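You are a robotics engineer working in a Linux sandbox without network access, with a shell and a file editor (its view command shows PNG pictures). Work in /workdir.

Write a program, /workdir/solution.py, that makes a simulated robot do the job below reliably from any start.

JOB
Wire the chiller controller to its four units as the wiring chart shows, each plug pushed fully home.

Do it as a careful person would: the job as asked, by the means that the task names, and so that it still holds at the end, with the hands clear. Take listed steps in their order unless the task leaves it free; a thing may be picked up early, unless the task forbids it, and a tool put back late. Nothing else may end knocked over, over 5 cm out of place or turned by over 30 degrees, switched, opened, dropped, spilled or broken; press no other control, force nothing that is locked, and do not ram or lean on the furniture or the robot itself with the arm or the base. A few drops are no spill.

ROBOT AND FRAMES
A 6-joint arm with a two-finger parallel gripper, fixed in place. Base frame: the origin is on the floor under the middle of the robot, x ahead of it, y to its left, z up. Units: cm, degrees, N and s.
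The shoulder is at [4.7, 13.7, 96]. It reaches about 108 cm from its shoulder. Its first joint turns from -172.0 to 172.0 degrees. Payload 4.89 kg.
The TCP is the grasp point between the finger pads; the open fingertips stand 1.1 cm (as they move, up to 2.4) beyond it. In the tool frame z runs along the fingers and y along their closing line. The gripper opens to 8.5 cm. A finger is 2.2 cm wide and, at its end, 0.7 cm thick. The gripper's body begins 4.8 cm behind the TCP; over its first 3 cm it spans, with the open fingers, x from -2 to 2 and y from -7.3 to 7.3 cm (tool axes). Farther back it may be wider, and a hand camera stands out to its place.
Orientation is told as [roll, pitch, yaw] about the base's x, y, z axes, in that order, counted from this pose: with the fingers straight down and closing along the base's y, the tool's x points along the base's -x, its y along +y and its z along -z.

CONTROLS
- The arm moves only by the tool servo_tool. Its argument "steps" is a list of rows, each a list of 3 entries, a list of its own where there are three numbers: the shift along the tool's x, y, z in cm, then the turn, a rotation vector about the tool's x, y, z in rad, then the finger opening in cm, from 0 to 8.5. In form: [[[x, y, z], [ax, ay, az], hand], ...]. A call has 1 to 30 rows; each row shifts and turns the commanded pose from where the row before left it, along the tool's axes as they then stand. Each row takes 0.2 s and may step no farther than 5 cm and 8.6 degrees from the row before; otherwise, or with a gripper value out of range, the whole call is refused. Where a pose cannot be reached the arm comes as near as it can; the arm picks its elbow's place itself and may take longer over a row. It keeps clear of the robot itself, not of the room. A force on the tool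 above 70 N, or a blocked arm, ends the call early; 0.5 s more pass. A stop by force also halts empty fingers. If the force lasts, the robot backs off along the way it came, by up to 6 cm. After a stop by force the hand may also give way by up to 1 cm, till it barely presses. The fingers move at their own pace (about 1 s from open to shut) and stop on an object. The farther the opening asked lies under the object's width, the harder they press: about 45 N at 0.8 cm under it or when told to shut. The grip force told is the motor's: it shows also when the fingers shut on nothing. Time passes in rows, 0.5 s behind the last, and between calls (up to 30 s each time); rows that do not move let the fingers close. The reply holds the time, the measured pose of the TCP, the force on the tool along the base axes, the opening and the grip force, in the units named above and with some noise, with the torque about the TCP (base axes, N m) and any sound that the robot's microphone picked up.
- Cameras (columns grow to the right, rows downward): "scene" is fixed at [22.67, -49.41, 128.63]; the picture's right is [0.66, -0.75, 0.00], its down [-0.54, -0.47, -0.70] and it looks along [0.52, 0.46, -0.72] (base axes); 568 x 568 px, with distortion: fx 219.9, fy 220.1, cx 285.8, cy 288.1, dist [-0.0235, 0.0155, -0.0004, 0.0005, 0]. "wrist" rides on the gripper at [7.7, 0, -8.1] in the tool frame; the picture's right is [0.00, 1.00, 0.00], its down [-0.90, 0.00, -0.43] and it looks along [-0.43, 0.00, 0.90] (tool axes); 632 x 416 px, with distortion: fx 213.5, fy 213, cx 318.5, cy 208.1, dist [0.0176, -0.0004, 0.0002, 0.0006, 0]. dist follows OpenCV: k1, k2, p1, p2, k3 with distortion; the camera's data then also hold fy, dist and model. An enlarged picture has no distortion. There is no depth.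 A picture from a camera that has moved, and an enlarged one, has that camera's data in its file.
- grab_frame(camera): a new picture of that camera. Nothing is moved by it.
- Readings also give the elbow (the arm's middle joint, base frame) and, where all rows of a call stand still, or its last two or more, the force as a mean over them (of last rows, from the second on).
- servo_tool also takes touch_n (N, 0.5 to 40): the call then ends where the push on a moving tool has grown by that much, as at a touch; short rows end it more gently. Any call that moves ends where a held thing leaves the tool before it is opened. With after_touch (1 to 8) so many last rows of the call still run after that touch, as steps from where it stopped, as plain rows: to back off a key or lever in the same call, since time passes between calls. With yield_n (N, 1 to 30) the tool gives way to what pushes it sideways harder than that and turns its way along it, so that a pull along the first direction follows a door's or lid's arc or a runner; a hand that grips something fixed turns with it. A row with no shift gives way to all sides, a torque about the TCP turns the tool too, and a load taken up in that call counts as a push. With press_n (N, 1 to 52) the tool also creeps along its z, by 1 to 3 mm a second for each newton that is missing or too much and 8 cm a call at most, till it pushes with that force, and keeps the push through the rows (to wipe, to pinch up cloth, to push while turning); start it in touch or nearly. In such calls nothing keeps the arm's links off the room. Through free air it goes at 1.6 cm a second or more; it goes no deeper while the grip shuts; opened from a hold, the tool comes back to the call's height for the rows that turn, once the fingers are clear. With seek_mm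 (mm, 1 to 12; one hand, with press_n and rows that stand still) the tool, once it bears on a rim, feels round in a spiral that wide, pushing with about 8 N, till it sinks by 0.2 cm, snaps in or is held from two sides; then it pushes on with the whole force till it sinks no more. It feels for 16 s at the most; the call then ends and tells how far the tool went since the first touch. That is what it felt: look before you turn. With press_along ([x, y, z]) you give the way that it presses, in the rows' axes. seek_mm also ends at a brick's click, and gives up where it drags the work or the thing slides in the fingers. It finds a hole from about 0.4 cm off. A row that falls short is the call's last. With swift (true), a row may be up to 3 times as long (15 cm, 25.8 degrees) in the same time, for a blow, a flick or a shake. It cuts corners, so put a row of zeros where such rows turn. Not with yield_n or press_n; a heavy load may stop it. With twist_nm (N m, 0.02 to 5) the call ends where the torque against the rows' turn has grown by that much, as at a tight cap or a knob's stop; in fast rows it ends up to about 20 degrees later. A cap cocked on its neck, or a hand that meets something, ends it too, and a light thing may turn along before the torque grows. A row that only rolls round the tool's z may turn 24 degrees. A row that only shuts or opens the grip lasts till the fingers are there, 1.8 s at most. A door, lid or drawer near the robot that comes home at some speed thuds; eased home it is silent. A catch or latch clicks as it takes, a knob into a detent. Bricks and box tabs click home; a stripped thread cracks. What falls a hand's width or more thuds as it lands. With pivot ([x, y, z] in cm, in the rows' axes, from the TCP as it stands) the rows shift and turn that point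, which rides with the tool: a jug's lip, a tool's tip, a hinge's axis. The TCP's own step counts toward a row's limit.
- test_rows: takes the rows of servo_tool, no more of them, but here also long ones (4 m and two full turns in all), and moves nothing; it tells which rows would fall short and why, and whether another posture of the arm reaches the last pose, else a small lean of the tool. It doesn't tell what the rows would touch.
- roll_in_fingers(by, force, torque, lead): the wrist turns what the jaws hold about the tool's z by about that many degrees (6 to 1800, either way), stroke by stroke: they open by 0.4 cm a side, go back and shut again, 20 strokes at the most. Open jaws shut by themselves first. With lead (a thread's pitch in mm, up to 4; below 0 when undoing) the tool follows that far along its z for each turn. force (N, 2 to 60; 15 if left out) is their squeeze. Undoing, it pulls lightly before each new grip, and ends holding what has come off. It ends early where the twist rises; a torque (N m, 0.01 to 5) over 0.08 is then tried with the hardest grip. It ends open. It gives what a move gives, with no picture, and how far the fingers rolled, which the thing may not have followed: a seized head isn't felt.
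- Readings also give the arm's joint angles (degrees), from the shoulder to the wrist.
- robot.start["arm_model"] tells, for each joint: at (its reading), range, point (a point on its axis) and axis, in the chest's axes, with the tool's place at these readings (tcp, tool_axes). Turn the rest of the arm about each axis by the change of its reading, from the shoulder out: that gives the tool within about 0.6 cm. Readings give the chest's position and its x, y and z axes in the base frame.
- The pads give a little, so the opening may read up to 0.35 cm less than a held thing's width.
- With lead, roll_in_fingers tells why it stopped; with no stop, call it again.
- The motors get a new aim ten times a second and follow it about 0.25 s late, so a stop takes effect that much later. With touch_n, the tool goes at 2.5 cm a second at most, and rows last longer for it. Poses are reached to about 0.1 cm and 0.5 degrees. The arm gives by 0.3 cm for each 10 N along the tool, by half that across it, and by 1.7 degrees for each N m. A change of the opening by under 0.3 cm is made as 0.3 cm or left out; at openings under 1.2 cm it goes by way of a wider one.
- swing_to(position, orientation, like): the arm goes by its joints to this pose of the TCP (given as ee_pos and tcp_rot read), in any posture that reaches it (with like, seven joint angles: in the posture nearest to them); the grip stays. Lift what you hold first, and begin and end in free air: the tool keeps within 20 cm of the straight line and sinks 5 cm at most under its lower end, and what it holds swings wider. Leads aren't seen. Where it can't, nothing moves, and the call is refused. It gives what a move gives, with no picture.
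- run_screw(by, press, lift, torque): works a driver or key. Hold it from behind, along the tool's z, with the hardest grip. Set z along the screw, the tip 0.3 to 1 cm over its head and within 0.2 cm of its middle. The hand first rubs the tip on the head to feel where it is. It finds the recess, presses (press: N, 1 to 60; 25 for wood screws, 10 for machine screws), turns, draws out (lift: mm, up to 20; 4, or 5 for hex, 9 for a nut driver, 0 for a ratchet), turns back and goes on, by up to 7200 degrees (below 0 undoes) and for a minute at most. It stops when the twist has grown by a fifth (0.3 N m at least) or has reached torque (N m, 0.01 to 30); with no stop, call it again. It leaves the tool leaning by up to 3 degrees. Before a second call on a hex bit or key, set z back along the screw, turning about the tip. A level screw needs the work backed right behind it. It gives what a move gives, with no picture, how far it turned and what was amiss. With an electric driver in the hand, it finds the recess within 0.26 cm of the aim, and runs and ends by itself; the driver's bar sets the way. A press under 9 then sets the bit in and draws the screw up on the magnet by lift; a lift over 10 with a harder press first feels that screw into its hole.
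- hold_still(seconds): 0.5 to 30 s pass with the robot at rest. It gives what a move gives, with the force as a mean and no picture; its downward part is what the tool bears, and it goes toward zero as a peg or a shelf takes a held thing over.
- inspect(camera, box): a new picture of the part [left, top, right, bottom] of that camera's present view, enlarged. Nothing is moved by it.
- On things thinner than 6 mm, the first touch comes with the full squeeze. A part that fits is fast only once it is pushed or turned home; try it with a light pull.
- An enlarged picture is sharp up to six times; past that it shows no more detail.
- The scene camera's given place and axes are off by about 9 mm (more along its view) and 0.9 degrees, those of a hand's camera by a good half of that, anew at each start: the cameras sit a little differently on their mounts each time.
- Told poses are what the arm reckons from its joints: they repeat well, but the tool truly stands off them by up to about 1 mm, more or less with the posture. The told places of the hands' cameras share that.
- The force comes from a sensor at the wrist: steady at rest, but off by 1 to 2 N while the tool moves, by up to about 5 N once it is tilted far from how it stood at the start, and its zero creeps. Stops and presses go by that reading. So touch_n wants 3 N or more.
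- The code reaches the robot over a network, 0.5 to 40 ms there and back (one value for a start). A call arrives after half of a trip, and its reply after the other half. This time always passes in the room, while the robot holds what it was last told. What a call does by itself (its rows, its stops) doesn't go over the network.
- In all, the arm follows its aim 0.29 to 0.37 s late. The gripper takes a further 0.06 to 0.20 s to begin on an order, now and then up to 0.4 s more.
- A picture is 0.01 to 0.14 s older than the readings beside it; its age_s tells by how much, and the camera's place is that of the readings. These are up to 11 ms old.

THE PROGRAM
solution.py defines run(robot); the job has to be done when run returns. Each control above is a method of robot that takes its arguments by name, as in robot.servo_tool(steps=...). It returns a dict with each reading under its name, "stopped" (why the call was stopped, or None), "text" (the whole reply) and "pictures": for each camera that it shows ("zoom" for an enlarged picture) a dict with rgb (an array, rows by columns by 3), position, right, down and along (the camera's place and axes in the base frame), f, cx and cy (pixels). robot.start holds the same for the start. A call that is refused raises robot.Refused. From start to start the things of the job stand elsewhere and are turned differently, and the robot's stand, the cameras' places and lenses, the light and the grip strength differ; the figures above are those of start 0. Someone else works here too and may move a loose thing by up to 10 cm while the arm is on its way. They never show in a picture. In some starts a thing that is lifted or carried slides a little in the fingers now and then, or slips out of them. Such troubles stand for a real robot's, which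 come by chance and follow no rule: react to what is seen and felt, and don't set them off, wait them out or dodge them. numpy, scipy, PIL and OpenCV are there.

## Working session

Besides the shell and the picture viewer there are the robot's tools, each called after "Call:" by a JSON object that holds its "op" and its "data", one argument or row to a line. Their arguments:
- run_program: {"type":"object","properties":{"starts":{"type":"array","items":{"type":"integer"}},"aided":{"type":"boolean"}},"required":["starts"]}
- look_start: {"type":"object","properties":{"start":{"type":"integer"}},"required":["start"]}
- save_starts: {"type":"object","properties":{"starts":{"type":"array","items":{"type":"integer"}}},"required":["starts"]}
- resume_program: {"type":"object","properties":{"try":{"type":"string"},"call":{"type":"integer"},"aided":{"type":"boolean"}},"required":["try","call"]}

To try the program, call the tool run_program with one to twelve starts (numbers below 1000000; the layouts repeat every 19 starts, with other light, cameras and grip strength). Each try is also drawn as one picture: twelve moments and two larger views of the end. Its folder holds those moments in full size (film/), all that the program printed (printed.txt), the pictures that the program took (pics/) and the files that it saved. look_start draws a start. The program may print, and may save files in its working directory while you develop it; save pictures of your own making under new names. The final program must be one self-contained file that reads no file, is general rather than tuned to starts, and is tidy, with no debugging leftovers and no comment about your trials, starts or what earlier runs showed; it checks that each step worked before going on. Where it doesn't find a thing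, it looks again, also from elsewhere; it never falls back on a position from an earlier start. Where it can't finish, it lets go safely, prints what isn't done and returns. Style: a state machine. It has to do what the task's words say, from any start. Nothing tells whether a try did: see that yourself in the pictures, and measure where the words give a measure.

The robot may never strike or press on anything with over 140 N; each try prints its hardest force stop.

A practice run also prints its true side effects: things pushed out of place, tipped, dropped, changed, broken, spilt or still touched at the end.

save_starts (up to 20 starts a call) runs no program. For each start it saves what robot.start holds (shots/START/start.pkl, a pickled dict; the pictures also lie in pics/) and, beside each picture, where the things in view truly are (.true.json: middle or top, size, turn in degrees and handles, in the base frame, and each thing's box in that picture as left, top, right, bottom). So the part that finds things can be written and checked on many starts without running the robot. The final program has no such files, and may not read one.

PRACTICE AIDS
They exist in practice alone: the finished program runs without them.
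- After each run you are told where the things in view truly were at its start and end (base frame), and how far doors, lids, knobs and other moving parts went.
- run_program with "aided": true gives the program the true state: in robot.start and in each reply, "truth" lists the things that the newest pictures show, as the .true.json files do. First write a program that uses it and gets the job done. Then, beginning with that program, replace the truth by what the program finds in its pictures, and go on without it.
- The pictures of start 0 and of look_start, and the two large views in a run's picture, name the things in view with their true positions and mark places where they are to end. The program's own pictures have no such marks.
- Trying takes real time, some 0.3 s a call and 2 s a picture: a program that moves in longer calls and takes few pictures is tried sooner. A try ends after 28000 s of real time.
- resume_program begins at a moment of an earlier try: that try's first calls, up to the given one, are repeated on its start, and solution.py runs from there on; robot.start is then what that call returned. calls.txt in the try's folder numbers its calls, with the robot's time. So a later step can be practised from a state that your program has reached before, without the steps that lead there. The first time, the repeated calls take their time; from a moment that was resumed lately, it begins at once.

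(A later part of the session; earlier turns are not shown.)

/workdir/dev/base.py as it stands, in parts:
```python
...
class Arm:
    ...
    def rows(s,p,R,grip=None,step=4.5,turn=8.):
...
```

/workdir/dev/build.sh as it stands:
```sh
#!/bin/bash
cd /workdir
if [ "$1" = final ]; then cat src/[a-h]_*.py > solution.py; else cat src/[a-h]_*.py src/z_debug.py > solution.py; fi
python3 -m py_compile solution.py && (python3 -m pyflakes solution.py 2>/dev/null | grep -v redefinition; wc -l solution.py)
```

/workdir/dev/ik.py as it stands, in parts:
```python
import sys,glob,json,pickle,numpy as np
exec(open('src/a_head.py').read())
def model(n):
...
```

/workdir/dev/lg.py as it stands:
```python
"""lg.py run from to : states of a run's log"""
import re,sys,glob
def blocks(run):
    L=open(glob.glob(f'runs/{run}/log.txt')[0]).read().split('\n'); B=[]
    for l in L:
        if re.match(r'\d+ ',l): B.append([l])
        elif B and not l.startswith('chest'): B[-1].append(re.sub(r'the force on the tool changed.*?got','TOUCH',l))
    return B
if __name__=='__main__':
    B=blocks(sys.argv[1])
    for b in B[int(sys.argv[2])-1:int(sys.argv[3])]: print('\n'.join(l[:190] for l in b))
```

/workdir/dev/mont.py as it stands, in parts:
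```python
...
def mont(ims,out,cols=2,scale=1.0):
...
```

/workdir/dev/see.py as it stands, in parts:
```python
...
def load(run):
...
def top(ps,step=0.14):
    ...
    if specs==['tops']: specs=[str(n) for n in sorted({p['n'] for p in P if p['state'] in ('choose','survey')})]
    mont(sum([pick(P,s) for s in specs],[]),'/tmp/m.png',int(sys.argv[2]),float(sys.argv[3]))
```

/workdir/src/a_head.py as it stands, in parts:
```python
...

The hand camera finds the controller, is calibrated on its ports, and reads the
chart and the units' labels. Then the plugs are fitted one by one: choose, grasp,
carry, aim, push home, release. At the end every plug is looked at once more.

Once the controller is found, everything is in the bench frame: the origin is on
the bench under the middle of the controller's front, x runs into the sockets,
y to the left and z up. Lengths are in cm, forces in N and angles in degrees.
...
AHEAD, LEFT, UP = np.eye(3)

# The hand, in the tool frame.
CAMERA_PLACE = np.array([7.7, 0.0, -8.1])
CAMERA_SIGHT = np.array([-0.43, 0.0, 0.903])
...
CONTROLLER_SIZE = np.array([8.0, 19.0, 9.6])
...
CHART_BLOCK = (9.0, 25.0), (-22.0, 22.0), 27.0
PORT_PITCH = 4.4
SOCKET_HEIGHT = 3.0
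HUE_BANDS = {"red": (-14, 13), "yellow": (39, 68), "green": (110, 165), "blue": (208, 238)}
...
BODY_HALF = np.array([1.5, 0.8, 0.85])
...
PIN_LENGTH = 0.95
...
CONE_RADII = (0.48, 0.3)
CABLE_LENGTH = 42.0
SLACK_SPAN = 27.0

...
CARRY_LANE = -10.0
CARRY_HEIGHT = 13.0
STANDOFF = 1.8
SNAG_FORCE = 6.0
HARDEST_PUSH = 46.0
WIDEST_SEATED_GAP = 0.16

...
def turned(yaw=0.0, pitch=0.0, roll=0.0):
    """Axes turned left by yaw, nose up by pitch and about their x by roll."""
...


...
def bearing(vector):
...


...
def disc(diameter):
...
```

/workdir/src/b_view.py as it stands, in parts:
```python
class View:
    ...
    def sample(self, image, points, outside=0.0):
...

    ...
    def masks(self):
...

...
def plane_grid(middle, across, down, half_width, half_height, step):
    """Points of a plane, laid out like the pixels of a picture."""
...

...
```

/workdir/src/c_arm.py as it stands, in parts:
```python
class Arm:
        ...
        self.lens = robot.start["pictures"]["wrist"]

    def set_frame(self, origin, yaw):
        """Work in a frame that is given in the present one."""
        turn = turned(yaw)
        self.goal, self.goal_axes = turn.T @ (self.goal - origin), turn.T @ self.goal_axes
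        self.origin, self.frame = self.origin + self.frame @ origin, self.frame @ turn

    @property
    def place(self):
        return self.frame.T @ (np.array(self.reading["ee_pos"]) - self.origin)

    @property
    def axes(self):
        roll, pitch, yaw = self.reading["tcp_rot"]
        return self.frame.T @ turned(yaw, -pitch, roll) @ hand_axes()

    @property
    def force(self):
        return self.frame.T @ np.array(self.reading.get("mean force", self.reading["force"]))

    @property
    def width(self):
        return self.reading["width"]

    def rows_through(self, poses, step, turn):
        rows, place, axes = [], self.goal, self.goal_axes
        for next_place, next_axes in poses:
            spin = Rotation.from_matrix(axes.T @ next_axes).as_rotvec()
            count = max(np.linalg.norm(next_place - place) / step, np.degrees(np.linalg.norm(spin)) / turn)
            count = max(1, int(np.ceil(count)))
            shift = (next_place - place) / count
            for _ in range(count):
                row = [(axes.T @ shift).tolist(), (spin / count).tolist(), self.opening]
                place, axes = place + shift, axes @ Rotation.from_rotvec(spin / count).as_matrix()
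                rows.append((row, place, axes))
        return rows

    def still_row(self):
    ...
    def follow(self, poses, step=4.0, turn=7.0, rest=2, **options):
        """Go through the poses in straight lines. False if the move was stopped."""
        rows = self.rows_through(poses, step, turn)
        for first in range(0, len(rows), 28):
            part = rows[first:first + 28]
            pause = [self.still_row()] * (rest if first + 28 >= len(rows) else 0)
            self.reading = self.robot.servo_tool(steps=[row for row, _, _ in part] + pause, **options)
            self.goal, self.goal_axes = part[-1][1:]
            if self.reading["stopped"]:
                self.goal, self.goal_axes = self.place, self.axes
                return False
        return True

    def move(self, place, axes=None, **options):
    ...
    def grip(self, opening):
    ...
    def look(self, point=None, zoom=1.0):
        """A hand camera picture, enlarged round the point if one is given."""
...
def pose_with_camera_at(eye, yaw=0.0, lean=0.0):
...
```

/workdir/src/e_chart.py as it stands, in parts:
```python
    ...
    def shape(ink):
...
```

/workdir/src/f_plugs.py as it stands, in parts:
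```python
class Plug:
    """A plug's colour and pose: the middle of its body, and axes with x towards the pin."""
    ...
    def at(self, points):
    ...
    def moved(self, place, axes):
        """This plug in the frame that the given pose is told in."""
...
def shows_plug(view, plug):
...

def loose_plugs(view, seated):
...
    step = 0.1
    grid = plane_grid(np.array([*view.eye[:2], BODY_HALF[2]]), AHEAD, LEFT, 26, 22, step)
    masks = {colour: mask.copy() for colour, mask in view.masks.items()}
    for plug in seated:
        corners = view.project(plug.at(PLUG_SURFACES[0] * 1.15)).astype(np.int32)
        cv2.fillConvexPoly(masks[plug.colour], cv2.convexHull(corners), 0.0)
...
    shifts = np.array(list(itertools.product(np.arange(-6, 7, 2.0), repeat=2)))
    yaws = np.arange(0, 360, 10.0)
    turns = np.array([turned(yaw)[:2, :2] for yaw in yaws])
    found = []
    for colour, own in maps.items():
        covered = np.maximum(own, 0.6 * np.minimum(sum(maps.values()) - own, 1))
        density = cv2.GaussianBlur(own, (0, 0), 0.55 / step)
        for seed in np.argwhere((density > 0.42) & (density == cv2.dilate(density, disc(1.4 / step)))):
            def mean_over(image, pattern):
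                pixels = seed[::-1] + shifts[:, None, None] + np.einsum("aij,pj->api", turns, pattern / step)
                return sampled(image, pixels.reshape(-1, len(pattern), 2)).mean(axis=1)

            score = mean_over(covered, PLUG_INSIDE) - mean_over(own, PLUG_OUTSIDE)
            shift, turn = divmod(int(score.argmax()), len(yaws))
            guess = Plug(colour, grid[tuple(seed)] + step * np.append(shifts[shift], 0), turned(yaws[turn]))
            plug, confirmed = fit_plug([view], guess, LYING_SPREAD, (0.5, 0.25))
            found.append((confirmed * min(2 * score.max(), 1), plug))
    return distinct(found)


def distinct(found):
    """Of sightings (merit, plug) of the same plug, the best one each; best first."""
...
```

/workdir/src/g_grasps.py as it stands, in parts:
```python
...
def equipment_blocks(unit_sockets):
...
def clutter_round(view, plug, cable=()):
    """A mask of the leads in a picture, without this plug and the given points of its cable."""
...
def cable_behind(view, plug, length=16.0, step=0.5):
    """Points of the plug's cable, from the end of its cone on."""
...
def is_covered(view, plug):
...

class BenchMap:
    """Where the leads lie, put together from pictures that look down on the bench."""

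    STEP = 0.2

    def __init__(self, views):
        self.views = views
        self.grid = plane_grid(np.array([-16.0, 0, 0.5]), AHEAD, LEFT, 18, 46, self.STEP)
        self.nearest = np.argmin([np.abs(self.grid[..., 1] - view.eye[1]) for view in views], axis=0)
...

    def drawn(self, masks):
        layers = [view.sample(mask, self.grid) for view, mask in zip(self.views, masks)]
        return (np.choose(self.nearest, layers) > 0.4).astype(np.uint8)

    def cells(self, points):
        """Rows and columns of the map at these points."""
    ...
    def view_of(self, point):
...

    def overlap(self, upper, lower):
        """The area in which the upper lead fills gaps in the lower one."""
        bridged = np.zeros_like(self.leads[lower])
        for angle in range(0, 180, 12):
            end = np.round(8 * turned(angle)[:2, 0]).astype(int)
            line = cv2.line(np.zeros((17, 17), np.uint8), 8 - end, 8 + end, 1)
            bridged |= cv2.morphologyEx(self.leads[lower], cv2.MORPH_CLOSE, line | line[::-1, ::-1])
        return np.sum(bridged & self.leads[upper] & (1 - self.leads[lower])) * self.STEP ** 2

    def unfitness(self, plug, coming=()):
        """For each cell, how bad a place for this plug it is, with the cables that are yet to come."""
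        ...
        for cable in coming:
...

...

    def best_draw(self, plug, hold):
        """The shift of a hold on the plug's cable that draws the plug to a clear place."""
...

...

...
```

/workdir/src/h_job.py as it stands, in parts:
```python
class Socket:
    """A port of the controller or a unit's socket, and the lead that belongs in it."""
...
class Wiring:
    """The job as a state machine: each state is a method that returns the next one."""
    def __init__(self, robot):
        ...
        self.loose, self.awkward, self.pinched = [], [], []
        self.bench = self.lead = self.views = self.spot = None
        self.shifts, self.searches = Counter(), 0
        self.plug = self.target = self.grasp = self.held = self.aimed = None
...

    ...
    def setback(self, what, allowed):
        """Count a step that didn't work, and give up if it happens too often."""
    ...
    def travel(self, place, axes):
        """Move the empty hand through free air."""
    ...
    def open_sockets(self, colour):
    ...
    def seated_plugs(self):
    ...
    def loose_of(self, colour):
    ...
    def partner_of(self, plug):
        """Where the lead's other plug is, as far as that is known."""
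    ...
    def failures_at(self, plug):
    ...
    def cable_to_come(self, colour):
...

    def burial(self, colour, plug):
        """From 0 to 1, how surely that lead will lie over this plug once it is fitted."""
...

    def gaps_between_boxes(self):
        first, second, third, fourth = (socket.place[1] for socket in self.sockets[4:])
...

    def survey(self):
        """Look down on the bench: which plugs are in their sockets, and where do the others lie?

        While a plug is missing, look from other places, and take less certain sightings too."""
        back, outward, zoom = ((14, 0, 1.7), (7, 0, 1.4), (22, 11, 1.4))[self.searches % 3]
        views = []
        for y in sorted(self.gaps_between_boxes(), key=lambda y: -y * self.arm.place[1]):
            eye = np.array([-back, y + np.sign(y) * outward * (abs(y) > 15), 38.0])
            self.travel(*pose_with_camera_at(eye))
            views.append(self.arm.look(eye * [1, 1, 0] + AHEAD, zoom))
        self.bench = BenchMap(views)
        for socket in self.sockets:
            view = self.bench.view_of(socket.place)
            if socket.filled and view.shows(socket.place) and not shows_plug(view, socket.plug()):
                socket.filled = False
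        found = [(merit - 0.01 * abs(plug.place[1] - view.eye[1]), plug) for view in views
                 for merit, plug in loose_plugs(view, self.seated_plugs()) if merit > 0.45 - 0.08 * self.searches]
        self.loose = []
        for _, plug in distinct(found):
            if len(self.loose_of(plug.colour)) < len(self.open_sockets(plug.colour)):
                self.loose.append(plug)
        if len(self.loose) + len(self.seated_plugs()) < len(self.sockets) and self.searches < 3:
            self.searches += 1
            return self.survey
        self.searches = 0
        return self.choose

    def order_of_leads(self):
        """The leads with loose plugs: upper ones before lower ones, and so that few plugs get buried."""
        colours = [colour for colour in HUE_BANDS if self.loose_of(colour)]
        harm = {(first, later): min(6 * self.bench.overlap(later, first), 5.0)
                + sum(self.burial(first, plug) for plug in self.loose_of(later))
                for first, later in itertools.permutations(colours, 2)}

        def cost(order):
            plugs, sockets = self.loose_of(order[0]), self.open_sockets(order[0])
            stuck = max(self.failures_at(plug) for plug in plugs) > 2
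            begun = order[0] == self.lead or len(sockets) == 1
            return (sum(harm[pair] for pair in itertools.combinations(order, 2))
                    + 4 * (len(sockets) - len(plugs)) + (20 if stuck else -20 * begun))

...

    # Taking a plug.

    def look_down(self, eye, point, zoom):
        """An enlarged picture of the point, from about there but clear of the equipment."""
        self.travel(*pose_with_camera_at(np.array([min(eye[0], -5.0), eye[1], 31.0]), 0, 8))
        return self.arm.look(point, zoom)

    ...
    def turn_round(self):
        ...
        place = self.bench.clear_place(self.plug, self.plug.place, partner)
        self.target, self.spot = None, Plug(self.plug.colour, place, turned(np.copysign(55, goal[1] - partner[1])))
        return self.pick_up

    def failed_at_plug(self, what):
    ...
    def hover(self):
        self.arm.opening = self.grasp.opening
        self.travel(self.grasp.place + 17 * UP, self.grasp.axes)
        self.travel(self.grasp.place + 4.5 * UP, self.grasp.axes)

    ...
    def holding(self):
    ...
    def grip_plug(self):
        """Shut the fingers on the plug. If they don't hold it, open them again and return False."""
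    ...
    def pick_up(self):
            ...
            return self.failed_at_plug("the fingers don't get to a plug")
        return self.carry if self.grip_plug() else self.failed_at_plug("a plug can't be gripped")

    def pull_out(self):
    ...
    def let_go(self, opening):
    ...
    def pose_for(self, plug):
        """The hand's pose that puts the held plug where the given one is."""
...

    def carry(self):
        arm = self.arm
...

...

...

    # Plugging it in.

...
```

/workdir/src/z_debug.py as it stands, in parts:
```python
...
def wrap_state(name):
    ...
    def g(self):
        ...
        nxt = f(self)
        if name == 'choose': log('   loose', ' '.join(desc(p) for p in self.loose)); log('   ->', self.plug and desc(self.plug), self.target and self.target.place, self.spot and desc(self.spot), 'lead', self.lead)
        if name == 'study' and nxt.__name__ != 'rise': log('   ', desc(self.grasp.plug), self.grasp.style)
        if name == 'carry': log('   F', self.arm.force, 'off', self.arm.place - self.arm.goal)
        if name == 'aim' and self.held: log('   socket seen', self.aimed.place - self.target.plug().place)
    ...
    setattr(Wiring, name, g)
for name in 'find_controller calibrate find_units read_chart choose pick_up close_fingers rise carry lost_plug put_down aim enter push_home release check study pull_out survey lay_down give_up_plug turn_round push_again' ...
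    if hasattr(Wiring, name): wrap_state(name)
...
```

```bash
cd /workdir && python3 - <<'EOF'
def sub(path, old, new):
    s = open(path).read()
    assert s.count(old) == 1, (path, old, s.count(old))
    open(path, 'w').write(s.replace(old, new))
def between(path, a, b, new):
    s = open(path).read()
    i = s.index(a); j = s.index(b, i) if b else len(s)
    open(path, 'w').write(s[:i] + new + s[j:])

a = 'src/a_head.py'
between(a, 'The hand camera finds', '\nOnce the controller', '''The hand camera finds the controller, is calibrated on its ports, and reads the
chart and the units' labels. Then the leads are wired one by one. A lead is lifted
clear by one plug and laid down again on top of everything else, that plug going
into its port; then the other plug goes into its unit. Leads that would end up
under a fitted cable are laid aside first. At the end every plug is looked at.
''')
sub(a, '''# The hand, in the tool frame.
''', '''# The arm, and the hand in the tool frame.
ARM_LENGTH = 95.0
WRIST_LENGTH = 22.0
''')
sub(a, '''PORT_PITCH = 4.4
''', '''LAYING_AREA = (-27.0, -6.5), (-39.0, 50.0)
PORT_PITCH = 4.4
''')
sub(a, '''CABLE_LENGTH = 42.0
''', '''
# A lead. It keeps a bend in its middle, so that it lies as a V of two legs.
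CABLE_LENGTH = 42.0
LEG_LENGTH = 23.0
''')
sub(a, '''STANDOFF = 1.8
''', '''HOIST_HEIGHT = 52.0
HOIST_PITCH = 45.0
HANG_BACK = 6.5
STANDOFF = 1.8
''')
sub(a, 'WIDEST_SEATED_GAP = 0.16', 'WIDEST_SEATED_GAP = 0.18')

c = 'src/c_arm.py'
sub(c, '''    def rows_through(''', '''    @property
    def base(self):
        return self.frame.T @ (np.array(self.robot.start["chest position"]) - self.origin)

    def within_reach(self, place, axes):
        """The pose, drawn towards the robot as far as is needed to reach it."""
        wrist = place - WRIST_LENGTH * axes[:, 2] - self.base
        radius, farthest = np.hypot(*wrist[:2]), np.sqrt(ARM_LENGTH ** 2 - wrist[2] ** 2)
        return place - wrist * [1, 1, 0] * max(1 - farthest / radius, 0), axes

    def rows_through(''')
sub(c, '''        for first in range(0, len(rows), 28):
            part = rows[first:first + 28]
            pause = [self.still_row()] * (rest if first + 28 >= len(rows) else 0)
''', '''        per_call = 30 - rest
        for first in range(0, len(rows), per_call):
            part = rows[first:first + per_call]
            pause = [self.still_row()] * (rest if first + per_call >= len(rows) else 0)
''')

f = 'src/f_plugs.py'
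between(f, 'def loose_plugs(', '    masks = {colour', '''def loose_plugs(view, seated, blocks):
    """(merit, plug) for what may be a loose plug on the bench under the camera, best first."""
    step = 0.1
    grid = plane_grid(np.array([-13.0, view.eye[1], BODY_HALF[2]]), AHEAD, LEFT, 23, 33, step)
''')
sub(f, '''    maps = {colour: view.sample(mask, grid) * (grid[..., 0] < CONTROLLER_SIZE[0] + 2) for colour, mask in masks.items()}
''', '''    free = grid[..., 1] < LAYING_AREA[1][1] + 5
    for middle, _, half in blocks:
        free &= np.any(np.abs(grid - middle) > half, axis=2)
    maps = {colour: view.sample(mask, grid) * free for colour, mask in masks.items()}
''')

g = 'src/g_grasps.py'
between(g, 'class BenchMap:', '    def drawn(', '''def heading_to(angles):
    """Level unit vectors for bearings."""
    angles = np.radians(angles)
    return np.stack([np.cos(angles), np.sin(angles), np.zeros_like(angles)], axis=-1)


class BenchMap:
    """Where the leads lie, put together from pictures that look down on the bench."""

    STEP = 0.2

    def __init__(self, views, base):
        self.views, self.base = views, base
        self.grid = plane_grid(np.array([-18.0, 5, 0.5]), AHEAD, LEFT, 17.6, 50, self.STEP)
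        self.nearest = np.argmin([np.abs(self.grid[..., 1] - view.eye[1]) for view in views], axis=0)
        self.leads = {colour: self.drawn([view.masks[colour] for view in views]) for colour in HUE_BANDS}

''')
between(g, '    def unfitness(', '    def best_draw(', '''    def lies_on(self, upper, lower):
        return self.overlap(upper, lower) > max(self.overlap(lower, upper), 0.06)

    def room(self, masks, cables=()):
        """For each cell, how far it is from what the masks show and from the cables."""
        taken = sum(masks, np.zeros(self.grid.shape[:2], np.uint8))
        for cable in cables:
            taken[self.cells(cable)] = 1
        return cv2.distanceTransform((taken == 0).astype(np.uint8), cv2.DIST_L2, 5) * self.STEP

    def is_crossed(self, colour, cable):
        """Whether this lead lies where that cable is to come."""
        return np.sum(self.leads[colour] * (self.room([], [cable]) < 2.0)) * self.STEP ** 2 > 0.3

    def astray(self, places, radius=ARM_LENGTH + 3):
        """How far the places are outside the area for laying plugs, or beyond that radius from the robot."""
        low, high = np.transpose(LAYING_AREA)
        outside = np.abs(places[..., :2] - np.clip(places[..., :2], low, high)).sum(axis=-1)
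        return outside + np.maximum(np.linalg.norm((places - self.base)[..., :2], axis=-1) - radius, 0)

    def unfitness(self, plug):
        """For each cell, how bad a place for this plug it is."""
        room = self.room([self.drawn([clutter_round(view, plug, cable_behind(view, plug, 9.0)) for view in self.views])])
        return 2.0 * np.maximum(2.8 - room, 0) + np.maximum(4.0 - room, 0) + 3.0 * self.astray(self.grid)

    def clear_place(self, plug, wish, partner):
        """A clear place near the wish and within the cable's reach of the partner."""
        cost = self.unfitness(plug) + 0.2 * np.linalg.norm(self.grid - wish, axis=2)
        cost += 0.7 * np.maximum(np.linalg.norm(self.grid - partner, axis=2) - SLACK_SPAN, 0)
        return np.append(self.grid[np.unravel_index(cost.argmin(), cost.shape)][:2], BODY_HALF[2])

    def course_costs(self, colour, courses, loose, coming):
        """How bad it is to lay a lead on each course: (free plug, bend, held plug).

        Its cable should miss the loose leads and the cables to come, its plugs the fitted leads too."""
        others = [other for other in HUE_BANDS if other != colour]
        cable_room = self.room([self.leads[other] for other in others if other in loose], coming)
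        plug_room = self.room([self.leads[other] for other in others], coming)
        free, bend, held = courses.transpose(1, 0, 2)
        cost = 3.0 * self.astray(free) + 0.01 * np.abs([bearing(leg) for leg in free - bend])
        for share, end in itertools.product(np.linspace(0, 1, 12), (free, held)):
            cost += 0.06 * np.maximum(5.0 - cable_room[self.cells(bend + share * (end - bend))], 0) ** 2
        for share in (0.85, 1.0, 1.08):
            cost += 0.08 * np.maximum(5.0 - plug_room[self.cells(bend + share * (free - bend))], 0) ** 2
        return cost

    def course_aside(self, colour, loose, coming):
        """The best course for a lead that has to wait."""
        headings = np.arange(-100, 101, 10.0)
        x, y, first, second = np.array([choice for choice in itertools.product(
            (-29.0, -26.0), np.arange(*LAYING_AREA[1], 2.5), headings, headings) if abs(choice[2] - choice[3]) > 20]).T
        bend = np.column_stack([x, y, np.zeros_like(x)])
        courses = np.stack([bend + LEG_LENGTH * heading_to(first), bend, bend + LEG_LENGTH * heading_to(second)], axis=1)
        cost = self.course_costs(colour, courses, loose, coming) + 0.01 * np.abs(second)
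        return courses[np.argmin(cost + 3.0 * self.astray(courses[:, 2], ARM_LENGTH + 6))]

    def course_to(self, colour, port, unit, loose):
        """The best course for a lead whose held plug goes to the port and whose free one waits near the unit."""
        side = np.sign(unit[1] - port[1])
        swerve, heading = np.array(list(itertools.product(np.arange(-10, 31, 5.0), np.arange(20, 101, 5.0)))).T
        held = np.tile([-BODY_HALF[0], port[1], 0.0], (len(swerve), 1))
        bend = held - LEG_LENGTH * heading_to(-side * swerve)
        courses = np.stack([bend + LEG_LENGTH * heading_to(side * heading), bend, held], axis=1)
        cost = self.course_costs(colour, courses, loose, ()) + 0.01 * np.abs(swerve - 10)
        return courses[np.argmin(cost + 0.05 * np.linalg.norm(courses[:, 0] - unit, axis=1))]

''')

h = 'src/h_job.py'
sub(h, '''        self.bench = self.lead = self.views = self.spot = None
''', '''        self.bench = self.views = self.spot = self.course = None
''')
between(h, '    def burial(', '    def gaps_between_boxes(', '')
between(h, '    def survey(self):', '    # Taking a plug.', '''    def survey(self):
        """Look down on the bench: which plugs are in their sockets, and where do the others lie?

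        While a lead's plugs are missing, look from other places, and take less certain sightings too."""
        back, outward, zoom = ((15, 0, 1.8), (7, 0, 1.6), (22, 11, 1.5))[self.searches % 3]
        views = []
        for y in sorted(self.gaps_between_boxes(), key=lambda y: -y * self.arm.place[1]):
            eye = np.array([-back, y + np.sign(y) * outward * (abs(y) > 15), 43.0])
            self.travel(*self.arm.within_reach(*pose_with_camera_at(eye, 0, -6)))
            views.append(self.arm.look(eye * [1, 1, 0], zoom))
        self.bench = BenchMap(views, self.arm.base)
        for socket in self.sockets:
            view = self.bench.view_of(socket.place)
            if socket.filled and not self.searches and not shows_plug(view, socket.plug()):
                socket.filled = False
        found = [(merit - 0.01 * abs(plug.place[1] - view.eye[1]), plug) for view in views
                 for merit, plug in loose_plugs(view, self.seated_plugs(), self.blocks)
                 if merit > 0.45 - 0.06 * self.searches]
        self.loose = []
        for _, plug in distinct(found):
            if len(self.loose_of(plug.colour)) < len(self.open_sockets(plug.colour)):
                self.loose.append(plug)
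        if self.searches < 3 and any(self.open_sockets(colour) and not self.loose_of(colour) for colour in HUE_BANDS):
            self.searches += 1
            return self.survey
        self.searches = 0
        return self.choose

    def best_plug_of(self, colour):
        def awkwardness(plug):
            return (2 * self.failures_at(plug) + 3 * is_covered(self.bench.view_of(plug.place), plug)
                    + 0.5 * self.bench.unfitness(plug)[self.bench.cells(plug.place)] + (plug.yaw / 90) ** 2)

        return min(self.loose_of(colour), key=awkwardness)

    def plan(self):
        """The order to wire the leads in, and the lead to lay aside first (or None).

        No loose lead should get under a fitted one, and a lead is only lifted once nothing lies on it."""
        colours = [colour for colour in HUE_BANDS if self.loose_of(colour)]
        movable = [colour for colour in colours if len(self.open_sockets(colour)) == 2 and self.shifts[colour] < 3]
        on_top = {colour: [other for other in movable if other != colour and self.bench.lies_on(other, colour)]
                  for colour in colours}
        crossed = {colour: [other for other in movable if self.bench.is_crossed(other, self.cable_to_come(colour))]
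                   for colour in colours}

        def moves(order):
            """For each lead in turn, those that have to be laid aside before it, upper ones first."""
            gone, errands = [], []
            for lead in order:
                pending = [other for other in crossed[lead] + on_top[lead] if other != lead]
                pending += [upper for other in pending if other not in gone for upper in on_top[other]]
                errands.append(sorted(set(pending) - set(gone), key=lambda other: (len(on_top[other]), other)))
                gone += [*errands[-1], lead]
            return errands

        def cost(order):
            stuck = min(self.failures_at(plug) for plug in self.loose_of(order[0])) > 2
            begun = len(self.open_sockets(order[0])) == 1
            errands = moves(order)
            return sum(map(len, errands)) + 0.01 * len(errands[0]) + (20 if stuck else -10 * begun)

        order = min(itertools.permutations(colours), key=cost)
        return order, next(iter(moves(order)[0]), None)

    def choose(self):
        """Pick the next plug and where it goes: into a socket (target) or to a place on the bench (spot).

        A lead that is loose at both ends also gets a course to be laid along."""
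        self.target = self.spot = self.course = None
        if all(socket.filled for socket in self.sockets):
            return self.check
        if not self.loose:
            self.setback("a plug can't be found", 2)
            return self.survey
        order, in_the_way = self.plan()
        colour = in_the_way or order[0]
        self.plug, sockets = self.best_plug_of(colour), self.open_sockets(colour)
        if in_the_way:
            coming = [self.cable_to_come(other) for other in order if other != colour]
            self.course = _, bend, end = self.bench.course_aside(colour, order, coming)
            self.spot = Plug(colour, end + BODY_HALF[2] * UP, turned(bearing(end - bend)))
        else:
            self.target = sockets[0]
            if len(sockets) == 2:
                self.course = self.bench.course_to(colour, sockets[0].place, sockets[1].place, order)
        return self.study

''')
sub(h, '''        self.travel(*pose_with_camera_at(np.array([min(eye[0], -5.0), eye[1], 31.0]), 0, 8))
''', '''        self.travel(*self.arm.within_reach(*pose_with_camera_at(np.array([min(eye[0], -5.0), eye[1], 31.0]), 0, 8)))
''')
sub(h, '''        self.target, self.spot = None, Plug(self.plug.colour, place, turned(np.copysign(55, goal[1] - partner[1])))
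''', '''        self.target = self.course = None
        self.spot = Plug(self.plug.colour, place, turned(np.copysign(55, goal[1] - partner[1])))
''')
sub(h, '''        self.travel(self.grasp.place + 17 * UP, self.grasp.axes)
''', '''        self.travel(*self.arm.within_reach(self.grasp.place + 17 * UP, self.grasp.axes))
''')
sub(h, '''        return self.carry if self.grip_plug() else self.failed_at_plug("a plug can't be gripped")
''', '''        if not self.grip_plug():
            return self.failed_at_plug("a plug can't be gripped")
        return self.carry if self.course is None else self.hoist
''')
between(h, '    def carry(self):', '    # Plugging it in.', '''    def arrival(self):
        """Where carrying ends: before the socket or over the spot."""
        if self.target:
            return self.target.plug(PIN_LENGTH + STANDOFF)
        return Plug(self.spot.colour, self.spot.place + 2.5 * UP, self.spot.axes)

    def carry_along(self, poses, then):
        if self.arm.follow(poses, step=1.0, turn=4.0, touch_n=SNAG_FORCE):
            return then
        self.arm.grip(0)
        if not self.holding():
            return self.lost_plug
        self.awkward.append(self.plug)
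        self.setback("the leads keep snagging", 15)
        return self.give_up_plug

    def carry(self):
        """Take the plug a short way, over the fitted cables."""
        start, start_axes = self.arm.goal, self.arm.goal_axes
        end, axes = self.pose_for(self.arrival())
        height = min(CARRY_HEIGHT, max(start[2] + 3, end[2] + 1) + 0.6 * np.linalg.norm(end - start))
        first, last = (np.array([min(place[0], CARRY_LANE), place[1], height])
                       for place in (0.85 * start + 0.15 * end, 0.1 * start + 0.9 * end))
        halfway = turned((bearing(-axes[:, 0]) - bearing(-start_axes[:, 0])) / 2) @ start_axes
        path = [(start + 3 * UP, start_axes), (first, start_axes), ((first + last) / 2, halfway), (last, axes),
                (end + 2 * UP, axes), (end, axes)]
        return self.carry_along(path, self.aim if self.target else self.lay_down)

    def pose_over(self, point, height, hanging=1.0, yaw=0.0):
        """The hand's pose that lets the cable hang down on the point, with the plug's nose up and outward.

        As hanging goes from 1 to 0, the plug comes to be level, at that yaw and right over the point."""
        yaw += hanging * (bearing(point - self.arm.base) - yaw)
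        place = point * [1, 1, 0] + height * UP + hanging * HANG_BACK * heading_to(yaw)
        return self.arm.within_reach(*self.pose_for(Plug(self.held.colour, place, turned(yaw, hanging * HOIST_PITCH))))

    def hoist(self):
        """Peel the lead off the bench, towards its other plug, until it hangs free."""
        arm, start, partner = self.arm, self.plug.place, self.partner_of(self.plug)
        path = [(arm.goal + 3 * UP, arm.goal_axes)]
        for share, height, hanging, back in ((0.2, 17, 0.4, 14), (0.7, 34, 1, 12), (1, HOIST_HEIGHT, 1, 9)):
            point = start + share * (partner - start)
            path.append(self.pose_over(np.minimum(point, [-back, np.inf, 0]), height, hanging, self.plug.yaw))
        return self.carry_along(path, self.lay_out)

    def lay_out(self):
        """Set the hanging plug down at the course's start, and pay the cable out along it."""
        (free, bend, _), end = self.course, self.arrival()
        path = [self.pose_over(free, HOIST_HEIGHT)]
        for laid in np.linspace(0, 1.8, 7):
            point = free + laid * (bend - free) if laid < 1 else bend + (laid - 1) * (end.place - bend)
            height = end.place[2] + (1 - laid / 2) * CABLE_LENGTH
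            path.append(self.pose_over(point, height, min((2 - laid) / 1.2, 1), end.yaw))
        return self.carry_along([*path, self.pose_for(end)], self.aim if self.target else self.lay_down)

    def lost_plug(self):
        self.let_go(3.2)
        self.setback("the plugs keep slipping out of the fingers", 20)
        return self.rise

    def give_up_plug(self):
        """Take the held plug to a clear place nearby, to be picked up afresh."""
        arm = self.arm
        now, partner = self.held.moved(arm.place, arm.axes), self.partner_of(self.plug)
        towards = (partner - now.place) * [1, 1, 0]
        wish = now.place + 3 * towards / max(np.linalg.norm(towards), 3.0)
        self.target, self.spot = None, Plug(now.colour, self.bench.clear_place(self.plug, wish, partner), turned(now.yaw))
        for _ in range(3):
            if arm.move(*self.pose_for(self.arrival()), step=1.0, turn=4.0, touch_n=SNAG_FORCE + 2):
                break
        return self.lay_down

    def lay_down(self):
        arm = self.arm
        self.shifts[self.held.colour] += 1
        place, axes = self.pose_for(self.spot)
        for _ in range(3):
            if arm.move(np.append(arm.goal[:2], place[2]), axes, step=0.5, touch_n=4) or arm.place[2] < place[2] + 3:
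                break
        self.let_go(2.8)
        return self.rise

''')

z = 'src/z_debug.py'
sub(z, "give_up_plug turn_round", "give_up_plug hoist lay_out turn_round")
sub(z, "'lead', self.lead)", "'course', None if self.course is None else self.course[:, :2].round(0).astype(int).tolist())")
sub(z, "if name == 'carry':", "if name in ('carry', 'hoist', 'lay_out'):")
EOF
dev/build.sh; python3 - <<'EOF'
import sys; sys.path.insert(0,'/workdir/dev')
import os; os.chdir('/workdir')
from see import *
exec(open('src/h_job.py').read())
for run in ['013_start%d'%n for n in (3,4,5,6,8,9,10,14)]:
    P=load(run); views=[p['view'] for p in P if p['n']==5]
    w=Wiring.__new__(Wiring); w.shifts=Counter(); w.awkward=[]
    ys=[6.6,2.2,-2.2,-6.6,30,18,-18,-30]; cs='yellow blue green red blue red yellow green'.split()
    w.sockets=[Socket(np.array([0,y,3.]),i<4) for i,y in enumerate(ys)]
    for s,c in zip(w.sockets,cs): s.colour=c
    w.blocks=equipment_blocks([s.place for s in w.sockets[4:]])
    t=time.time()
    w.bench=BenchMap(views,P[-1]['frame'].T@(np.array([0,0,96.])-P[-1]['origin']))
    w.loose=[p for _,p in distinct([x for v in views for x in loose_plugs(v,[],w.blocks) if x[0]>.45])]
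    w.choose()
    print(run,len(w.loose),w.plan(),[(a[0],b[0],round(w.bench.overlap(a,b),2)) for a,b in itertools.permutations(HUE_BANDS,2) if w.bench.overlap(a,b)>0],w.course[:,:2].round(0).tolist(),round(time.time()-t,1))
EOF
```

```text
1634 solution.py
013_start3 8 (('yellow', 'red', 'green', 'blue'), 'blue') [('b', 'g', np.float64(0.32))] [[-7.0, 34.0], [-29.0, 26.0], [-14.0, 44.0]] 1.6
013_start4 8 (('red', 'yellow', 'green', 'blue'), 'blue') [] [[-7.0, 28.0], [-29.0, 36.0], [-7.0, 44.0]] 1.5
013_start5 8 (('yellow', 'red', 'green', 'blue'), 'blue') [] [[-7.0, 49.0], [-29.0, 41.0], [-7.0, 33.0]] 1.4
013_start6 8 (('red', 'blue', 'yellow', 'green'), 'yellow') [('y', 'g', np.float64(1.32)), ('g', 'y', np.float64(0.04))] [[-7.0, 49.0], [-29.0, 41.0], [-7.0, 33.0]] 1.4
013_start8 8 (('yellow', 'red', 'green', 'blue'), 'blue') [] [[-7.0, 26.0], [-29.0, 34.0], [-7.0, 41.0]] 1.4
013_start9 8 (('yellow', 'red', 'green', 'blue'), 'blue') [] [[-7.0, 38.0], [-29.0, 46.0], [-6.0, 50.0]] 1.3
013_start10 8 (('red', 'yellow', 'green', 'blue'), 'blue') [('r', 'b', np.float64(0.16)), ('b', 'r', np.float64(0.68))] [[-7.0, 26.0], [-29.0, 34.0], [-7.0, 41.0]] 1.4
013_start14 8 (('blue', 'red', 'yellow', 'green'), 'green') [('y', 'g', np.float64(1.76)), ('y', 'b', np.float64(0.24)), ('g', 'y', np.float64(2.72))] [[-7.0, 49.0], [-29.0, 41.0], [-7.0, 33.0]] 1.5
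```

```bash
cd /workdir && python3 - <<'EOF'
def between(path, a, b, new):
    s = open(path).read()
    i = s.index(a); j = s.index(b, i) if b else len(s)
    open(path, 'w').write(s[:i] + new + s[j:])
between('src/g_grasps.py','    def overlap(','    def room(','''    def cuts(self, upper, lower):
        """How often the upper lead cuts the lower one in two, as seen from above."""
        count, pieces, boxes, _ = cv2.connectedComponentsWithStats(self.leads[lower])
        large = (boxes[:, cv2.CC_STAT_AREA] * self.STEP ** 2 > 0.2) & (np.arange(count) > 0)
        bridges = cv2.dilate(self.leads[upper], disc(0.6 / self.STEP)) & cv2.dilate(self.leads[lower], disc(3 / self.STEP))
        joined = cv2.connectedComponents(self.leads[lower] | bridges)[1]
        return large.sum() - len(np.unique(joined[large[pieces]]))

    def lies_on(self, upper, lower):
        return self.cuts(upper, lower) > self.cuts(lower, upper)

''')
EOF
python3 - <<'EOF'
import sys; sys.path.insert(0,'/workdir/dev')
import os; os.chdir('/workdir')
from see import *
ims=[]
for run,n in [('013_start%d'%n,5) for n in (3,4,6,10,14)]+[('012_start%d'%n,5) for n in (1,2,7)]+[('014_start5',26)]:
    P=load(run); ps=[p for p in P if p['n']==n]; views=[p['view'] for p in ps]
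    b=BenchMap(views,np.zeros(3)); ims.append(top(ps,.1)[60:400,100:900].copy())
    print(run,[(a[0],c[0],int(b.cuts(a,c))) for a,c in itertools.permutations(HUE_BANDS,2) if b.cuts(a,c)>0])
mont(ims,'/tmp/m.png',3,.7)
EOF
```

```text
013_start3 [('b', 'g', 1)]
013_start4 []
013_start6 [('y', 'g', 4)]
013_start10 [('b', 'r', 2)]
013_start14 [('y', 'g', 2), ('g', 'y', 2)]
012_start1 [('g', 'b', 2), ('b', 'g', 2)]
012_start2 [('r', 'b', 2)]
012_start7 [('b', 'g', 1)]
014_start5 [('g', 'y', 2)]
```

View /tmp/m.png

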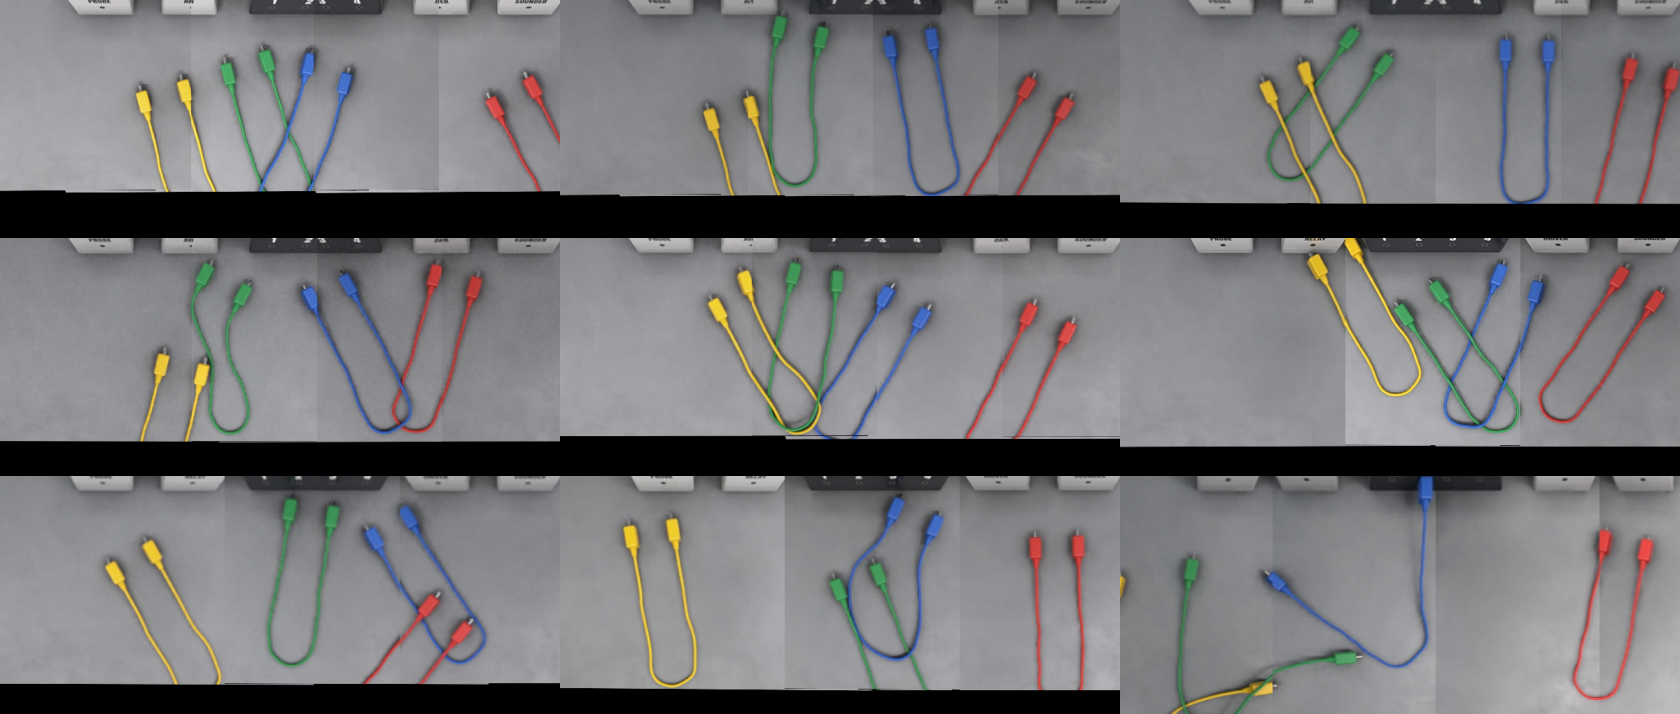

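```bash
cd /workdir && dev/build.sh && python3 - <<'EOF'
s=open('/workdir/dev/cyc.py').read()
s=s.replace("m=re.search(r'-> (\\S+) (\\[.*?\\]|None) (\\S+)',txt)","m=re.search(r'-> (\\S+) (\\[.*?\\]|None) (\\S+) course (.*)',txt)")
s=s.replace("re.sub(r',\\d\\.\\d\\d\\|','|',m[3])))","'aside')+('' if m[4]=='None' else m[4].replace(' ','').replace('],[',' ').strip('[]').join('{}')))")
open('/workdir/dev/cyc.py','w').write(s)
EOF
grep -n "course" dev/cyc.py | cut -c1-120
```

```text
1633 solution.py
12:            m=re.search(r'-> (\S+) (\[.*?\]|None) (\S+) course (.*)',txt)
```

Call:
{"op": "run_program", "data": {
  "starts": [1,14,3,6,10,8],
  "aided": true
}}

```text
start 1: the program ran to its end; ended at 1923 s after 981 calls; force stops 0; side effects: none; picture: runs/015_start1/film.png
truly, at the start (base frame, cm): red lead middle [48.7, -38.1, 74.3]; red plug middle [54.1, -50.1, 74.8], turned -169.0 degrees; red plug middle [48.2, -51.2, 74.8], turned -169.0 degrees; blue lead middle [58.6, -27.6, 74.5]; blue plug middle [66.5, -38.1, 74.8], turned -157.0 degrees; blue plug middle [60.9, -40.4, 74.8], turned -151.0 degrees; yellow lead middle [72.6, -20.1, 74.3]; yellow plug middle [85.7, -20.8, 74.8], turned -106.0 degrees; yellow plug middle [84.0, -26.6, 74.8], turned -106.0 degrees; green lead middle [58.8, -25.4, 74.5]; green plug middle [71.9, -24.9, 74.8], turned -101.0 degrees; green plug middle [70.7, -30.6, 74.9], turned -100.0 degrees
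truly, at the end (base frame, cm): red lead middle [70.4, -21.2, 75.3]; red plug middle [86.9, -20.5, 76.9], turned -135.0 degrees; red plug middle [69.5, -37.8, 77.0], turned -136.0 degrees; blue lead middle [78.6, -14.4, 76.2]; blue plug middle [75.8, -31.6, 77.0], turned -136.0 degrees; blue plug middle [95.4, -12.0, 76.9], turned -37.0 degrees; yellow lead middle [62.4, -30.2, 76.2]; yellow plug middle [61.5, -45.9, 76.9], turned 146.0 degrees; yellow plug middle [78.9, -28.6, 77.0], turned -135.0 degrees; green lead middle [93.8, 32.0, 74.3]; green plug middle [103.2, 23.8, 74.8], turned -162.0 degrees; green plug middle [100.1, 21.6, 74.8], turned 93.0 degrees
Stopped: a plug can't be found
Not done: the green lead's plug at the controller
Not done: the green lead's plug at its unit
CHECK 
PUSH 23 22 12 11 16 19
SUMMARY filled 6 {"the plugs can't be laid clear": 15, "the fingers don't get to a plug": 13, "a plug can't be found": 3} cpu 95

start 14: the program ran to its end; ended at 1241 s after 482 calls; force stops 0; side effects: none; picture: runs/015_start14/film.png
truly, at the start (base frame, cm): red lead middle [39.4, -39.5, 74.3]; red plug middle [46.5, -50.5, 74.8], turned -161.0 degrees; red plug middle [40.8, -52.5, 74.8], turned -161.0 degrees; blue lead middle [56.5, -26.3, 74.3]; blue plug middle [62.6, -37.8, 74.8], turned -165.0 degrees; blue plug middle [56.8, -39.4, 74.8], turned -165.0 degrees; yellow lead middle [65.9, -18.9, 74.6]; yellow plug middle [78.2, -19.6, 74.8], turned -106.0 degrees; yellow plug middle [78.1, -25.1, 74.8], turned -114.0 degrees; green lead middle [64.4, -22.1, 74.6]; green plug middle [74.2, -30.7, 74.8], turned -150.0 degrees; green plug middle [69.1, -34.2, 74.8], turned -139.0 degrees
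truly, at the end (base frame, cm): red lead middle [64.8, -29.9, 75.8]; red plug middle [62.5, -44.9, 77.0], turned -136.0 degrees; red plug middle [79.9, -27.5, 77.0], turned -135.0 degrees; blue lead middle [71.6, -21.8, 75.9]; blue plug middle [88.3, -19.1, 76.9], turned 124.0 degrees; blue plug middle [68.7, -38.7, 77.0], turned 45.0 degrees; yellow lead middle [55.1, -36.5, 75.2]; yellow plug middle [71.8, -35.6, 77.0], turned -134.0 degrees; yellow plug middle [54.4, -53.0, 77.0], turned -135.0 degrees; green lead middle [48.2, -44.5, 75.7]; green plug middle [45.9, -61.5, 77.0], turned 45.0 degrees; green plug middle [65.6, -41.8, 77.0], turned 45.0 degrees; wiring chart middle [82.2, -60.4, 87.3], turned -130.0 degrees
CHECK -0.07/0.9 0.02/1.0 -0.02/1.0 -0.00/1.0 -0.01/1.0 -0.03/1.0 0.04/1.0 -0.02/1.0
PUSH 20 12 18 17 11 14 17 14
SUMMARY filled 8 {} cpu 30

start 3: the program ran to its end; ended at 1522 s after 723 calls; force stops 0; side effects: none; picture: runs/015_start3/film.png
truly, at the start (base frame, cm): red lead middle [38.2, -45.8, 74.3]; red plug middle [51.2, -46.6, 74.8], turned -107.0 degrees; red plug middle [49.5, -52.3, 74.8], turned -107.0 degrees; blue lead middle [66.0, -21.4, 74.6]; blue plug middle [74.5, -31.8, 74.9], turned -149.0 degrees; blue plug middle [68.7, -33.8, 74.8], turned -150.0 degrees; yellow lead middle [74.8, -7.8, 74.3]; yellow plug middle [87.3, -11.7, 74.8], turned -120.0 degrees; yellow plug middle [84.3, -16.9, 74.8], turned -120.0 degrees; green lead middle [68.9, -19.7, 74.4]; green plug middle [81.5, -22.9, 74.8], turned -122.0 degrees; green plug middle [78.9, -28.1, 74.8], turned -118.0 degrees
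truly, at the end (base frame, cm): red lead middle [74.8, -24.9, 76.2]; red plug middle [73.0, -41.3, 77.0], turned -136.0 degrees; red plug middle [90.4, -24.0, 76.9], turned -27.0 degrees; blue lead middle [83.6, -20.0, 75.4]; blue plug middle [79.3, -35.2, 77.0], turned -136.0 degrees; blue plug middle [98.9, -15.5, 77.0], turned -135.0 degrees; yellow lead middle [66.3, -33.4, 76.2]; yellow plug middle [65.0, -49.5, 76.9], turned 136.0 degrees; yellow plug middle [82.4, -32.1, 77.0], turned -135.0 degrees; green lead middle [60.9, -42.2, 75.8]; green plug middle [56.5, -58.0, 77.0], turned -135.0 degrees; green plug middle [76.1, -38.3, 77.0], turned -134.0 degrees; wiring chart middle [95.4, -52.9, 87.3], turned -138.0 degrees
CHECK -0.10/1.0 -0.08/1.0 -0.02/1.0 -0.07/1.0 -0.09/1.0 -0.10/1.0 -0.09/0.7 0.02/1.0
PUSH 14 17 15 14 22 16 21 12
SUMMARY filled 8 {"the plugs can't be laid clear": 8, "the fingers don't get to a plug": 9} cpu 61

start 6: the program ran to its end; ended at 1037 s after 427 calls; force stops 0; side effects: none; picture: runs/015_start6/film.png
truly, at the start (base frame, cm): red lead middle [33.7, -53.1, 74.3]; red plug middle [43.0, -62.4, 74.8], turned -148.0 degrees; red plug middle [37.9, -65.5, 74.8], turned -148.0 degrees; blue lead middle [46.3, -44.6, 74.3]; blue plug middle [57.3, -51.7, 74.8], turned -136.0 degrees; blue plug middle [53.0, -55.9, 74.8], turned -136.0 degrees; yellow lead middle [64.2, -22.1, 74.5]; yellow plug middle [77.1, -23.7, 74.8], turned -111.0 degrees; yellow plug middle [75.3, -29.4, 74.9], turned -113.0 degrees; green lead middle [69.4, -25.0, 74.3]; green plug middle [74.4, -37.1, 74.8], turned -172.0 degrees; green plug middle [68.4, -37.9, 74.8], turned -170.0 degrees
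truly, at the end (base frame, cm): red lead middle [65.4, -35.5, 76.0]; red plug middle [62.5, -52.0, 77.0], turned -136.0 degrees; red plug middle [79.8, -34.6, 76.9], turned -29.0 degrees; blue lead middle [70.5, -29.1, 76.8]; blue plug middle [88.3, -26.2, 77.0], turned -134.0 degrees; blue plug middle [68.7, -45.8, 77.0], turned -135.0 degrees; yellow lead middle [57.0, -45.1, 76.1]; yellow plug middle [54.4, -60.1, 77.0], turned -135.0 degrees; yellow plug middle [71.8, -42.7, 77.0], turned -13.0 degrees; green lead middle [48.5, -51.9, 76.1]; green plug middle [45.9, -68.5, 76.9], turned 129.0 degrees; green plug middle [65.6, -48.9, 77.0], turned -135.0 degrees; wiring chart middle [81.1, -71.2, 87.3], turned -135.0 degrees
CHECK 0.00/1.0 -0.11/0.7 -0.04/0.7 -0.01/1.0 -0.01/1.0 -0.03/1.0 -0.01/1.0 0.01/0.8
PUSH 20 19 19 19 19 16 18 17
SUMMARY filled 8 {} cpu 26

start 10: the program ran to its end; ended at 985 s after 424 calls; force stops 0; side effects: none; picture: runs/015_start10/film.png
truly, at the start (base frame, cm): red lead middle [45.0, -34.0, 74.3]; red plug middle [53.8, -43.8, 74.8], turned -150.0 degrees; red plug middle [48.6, -46.7, 74.8], turned -152.0 degrees; blue lead middle [50.7, -27.7, 74.4]; blue plug middle [64.1, -29.1, 74.8], turned -109.0 degrees; blue plug middle [61.4, -34.4, 74.8], turned -106.0 degrees; yellow lead middle [63.3, 1.8, 74.3]; yellow plug middle [72.5, -7.4, 74.8], turned -148.0 degrees; yellow plug middle [67.4, -10.6, 74.8], turned -148.0 degrees; green lead middle [66.0, -12.9, 74.3]; green plug middle [77.0, -20.8, 74.8], turned -163.0 degrees; green plug middle [71.3, -22.5, 74.8], turned -163.0 degrees
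truly, at the end (base frame, cm): red lead middle [63.3, -21.1, 75.1]; red plug middle [79.9, -20.5, 77.0], turned -134.0 degrees; red plug middle [62.4, -37.8, 76.9], turned -136.0 degrees; blue lead middle [71.0, -14.4, 75.5]; blue plug middle [88.4, -12.0, 77.0], turned -135.0 degrees; blue plug middle [68.7, -31.7, 77.0], turned -135.0 degrees; yellow lead middle [55.4, -30.2, 76.2]; yellow plug middle [54.3, -45.9, 76.9], turned 136.0 degrees; yellow plug middle [71.8, -28.6, 77.0], turned -134.0 degrees; green lead middle [49.3, -37.8, 76.8]; green plug middle [45.9, -54.4, 77.0], turned 45.0 degrees; green plug middle [65.6, -34.8, 77.0], turned -135.0 degrees; wiring chart middle [86.1, -46.5, 87.3], turned -134.0 degrees; cracked impeller middle [122.8, -6.8, 75.4], turned -135.0 degrees; scrap tray middle [112.5, 15.5, 75.5], turned -135.0 degrees
CHECK -0.02/1.0 -0.12/0.9 -0.16/1.0 -0.02/1.0 -0.02/1.0 -0.06/1.0 0.01/1.0 -0.04/1.0
PUSH 21 12 20 21 20 20 16 14
SUMMARY filled 8 {} cpu 26

start 8: the program ran to its end; ended at 1016 s after 428 calls; force stops 0; side effects: none; picture: runs/015_start8/film.png
truly, at the start (base frame, cm): red lead middle [31.7, -44.6, 74.3]; red plug middle [43.6, -50.2, 74.8], turned -129.0 degrees; red plug middle [39.8, -54.9, 74.8], turned -129.0 degrees; blue lead middle [53.5, -29.9, 74.3]; blue plug middle [63.4, -38.4, 74.8], turned -144.0 degrees; blue plug middle [58.6, -41.9, 74.8], turned -144.0 degrees; yellow lead middle [68.7, -11.7, 74.3]; yellow plug middle [77.6, -21.3, 74.8], turned -150.0 degrees; yellow plug middle [72.4, -24.3, 74.8], turned -150.0 degrees; green lead middle [64.4, -30.0, 74.3]; green plug middle [75.6, -36.6, 74.8], turned -134.0 degrees; green plug middle [71.4, -40.9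, 74.8], turned -134.0 degrees
truly, at the end (base frame, cm): red lead middle [68.3, -33.5, 75.4]; red plug middle [66.0, -48.4, 77.0], turned -136.0 degrees; red plug middle [83.3, -31.0, 77.0], turned -135.0 degrees; blue lead middle [75.0, -25.1, 76.1]; blue plug middle [72.2, -42.2, 76.9], turned 144.0 degrees; blue plug middle [91.9, -22.6, 77.0], turned 45.0 degrees; yellow lead middle [60.4, -41.7, 75.3]; yellow plug middle [58.0, -56.5, 77.0], turned -135.0 degrees; yellow plug middle [75.3, -39.1, 77.0], turned -134.0 degrees; green lead middle [52.1, -47.7, 75.5]; green plug middle [69.1, -45.4, 77.0], turned -44.0 degrees; green plug middle [49.5, -65.0, 77.0], turned -135.0 degrees; cracked impeller middle [126.3, -17.4, 75.4], turned -135.0 degrees; wiring chart middle [85.0, -65.0, 87.3], turned -141.0 degrees
CHECK -0.03/1.0 -0.02/1.0 -0.01/1.0 -0.05/0.7 -0.09/0.7 -0.11/1.0 -0.08/1.0 0.05/1.0
PUSH 20 14 25 20 18 18 15 9
SUMMARY filled 8 {} cpu 28
```

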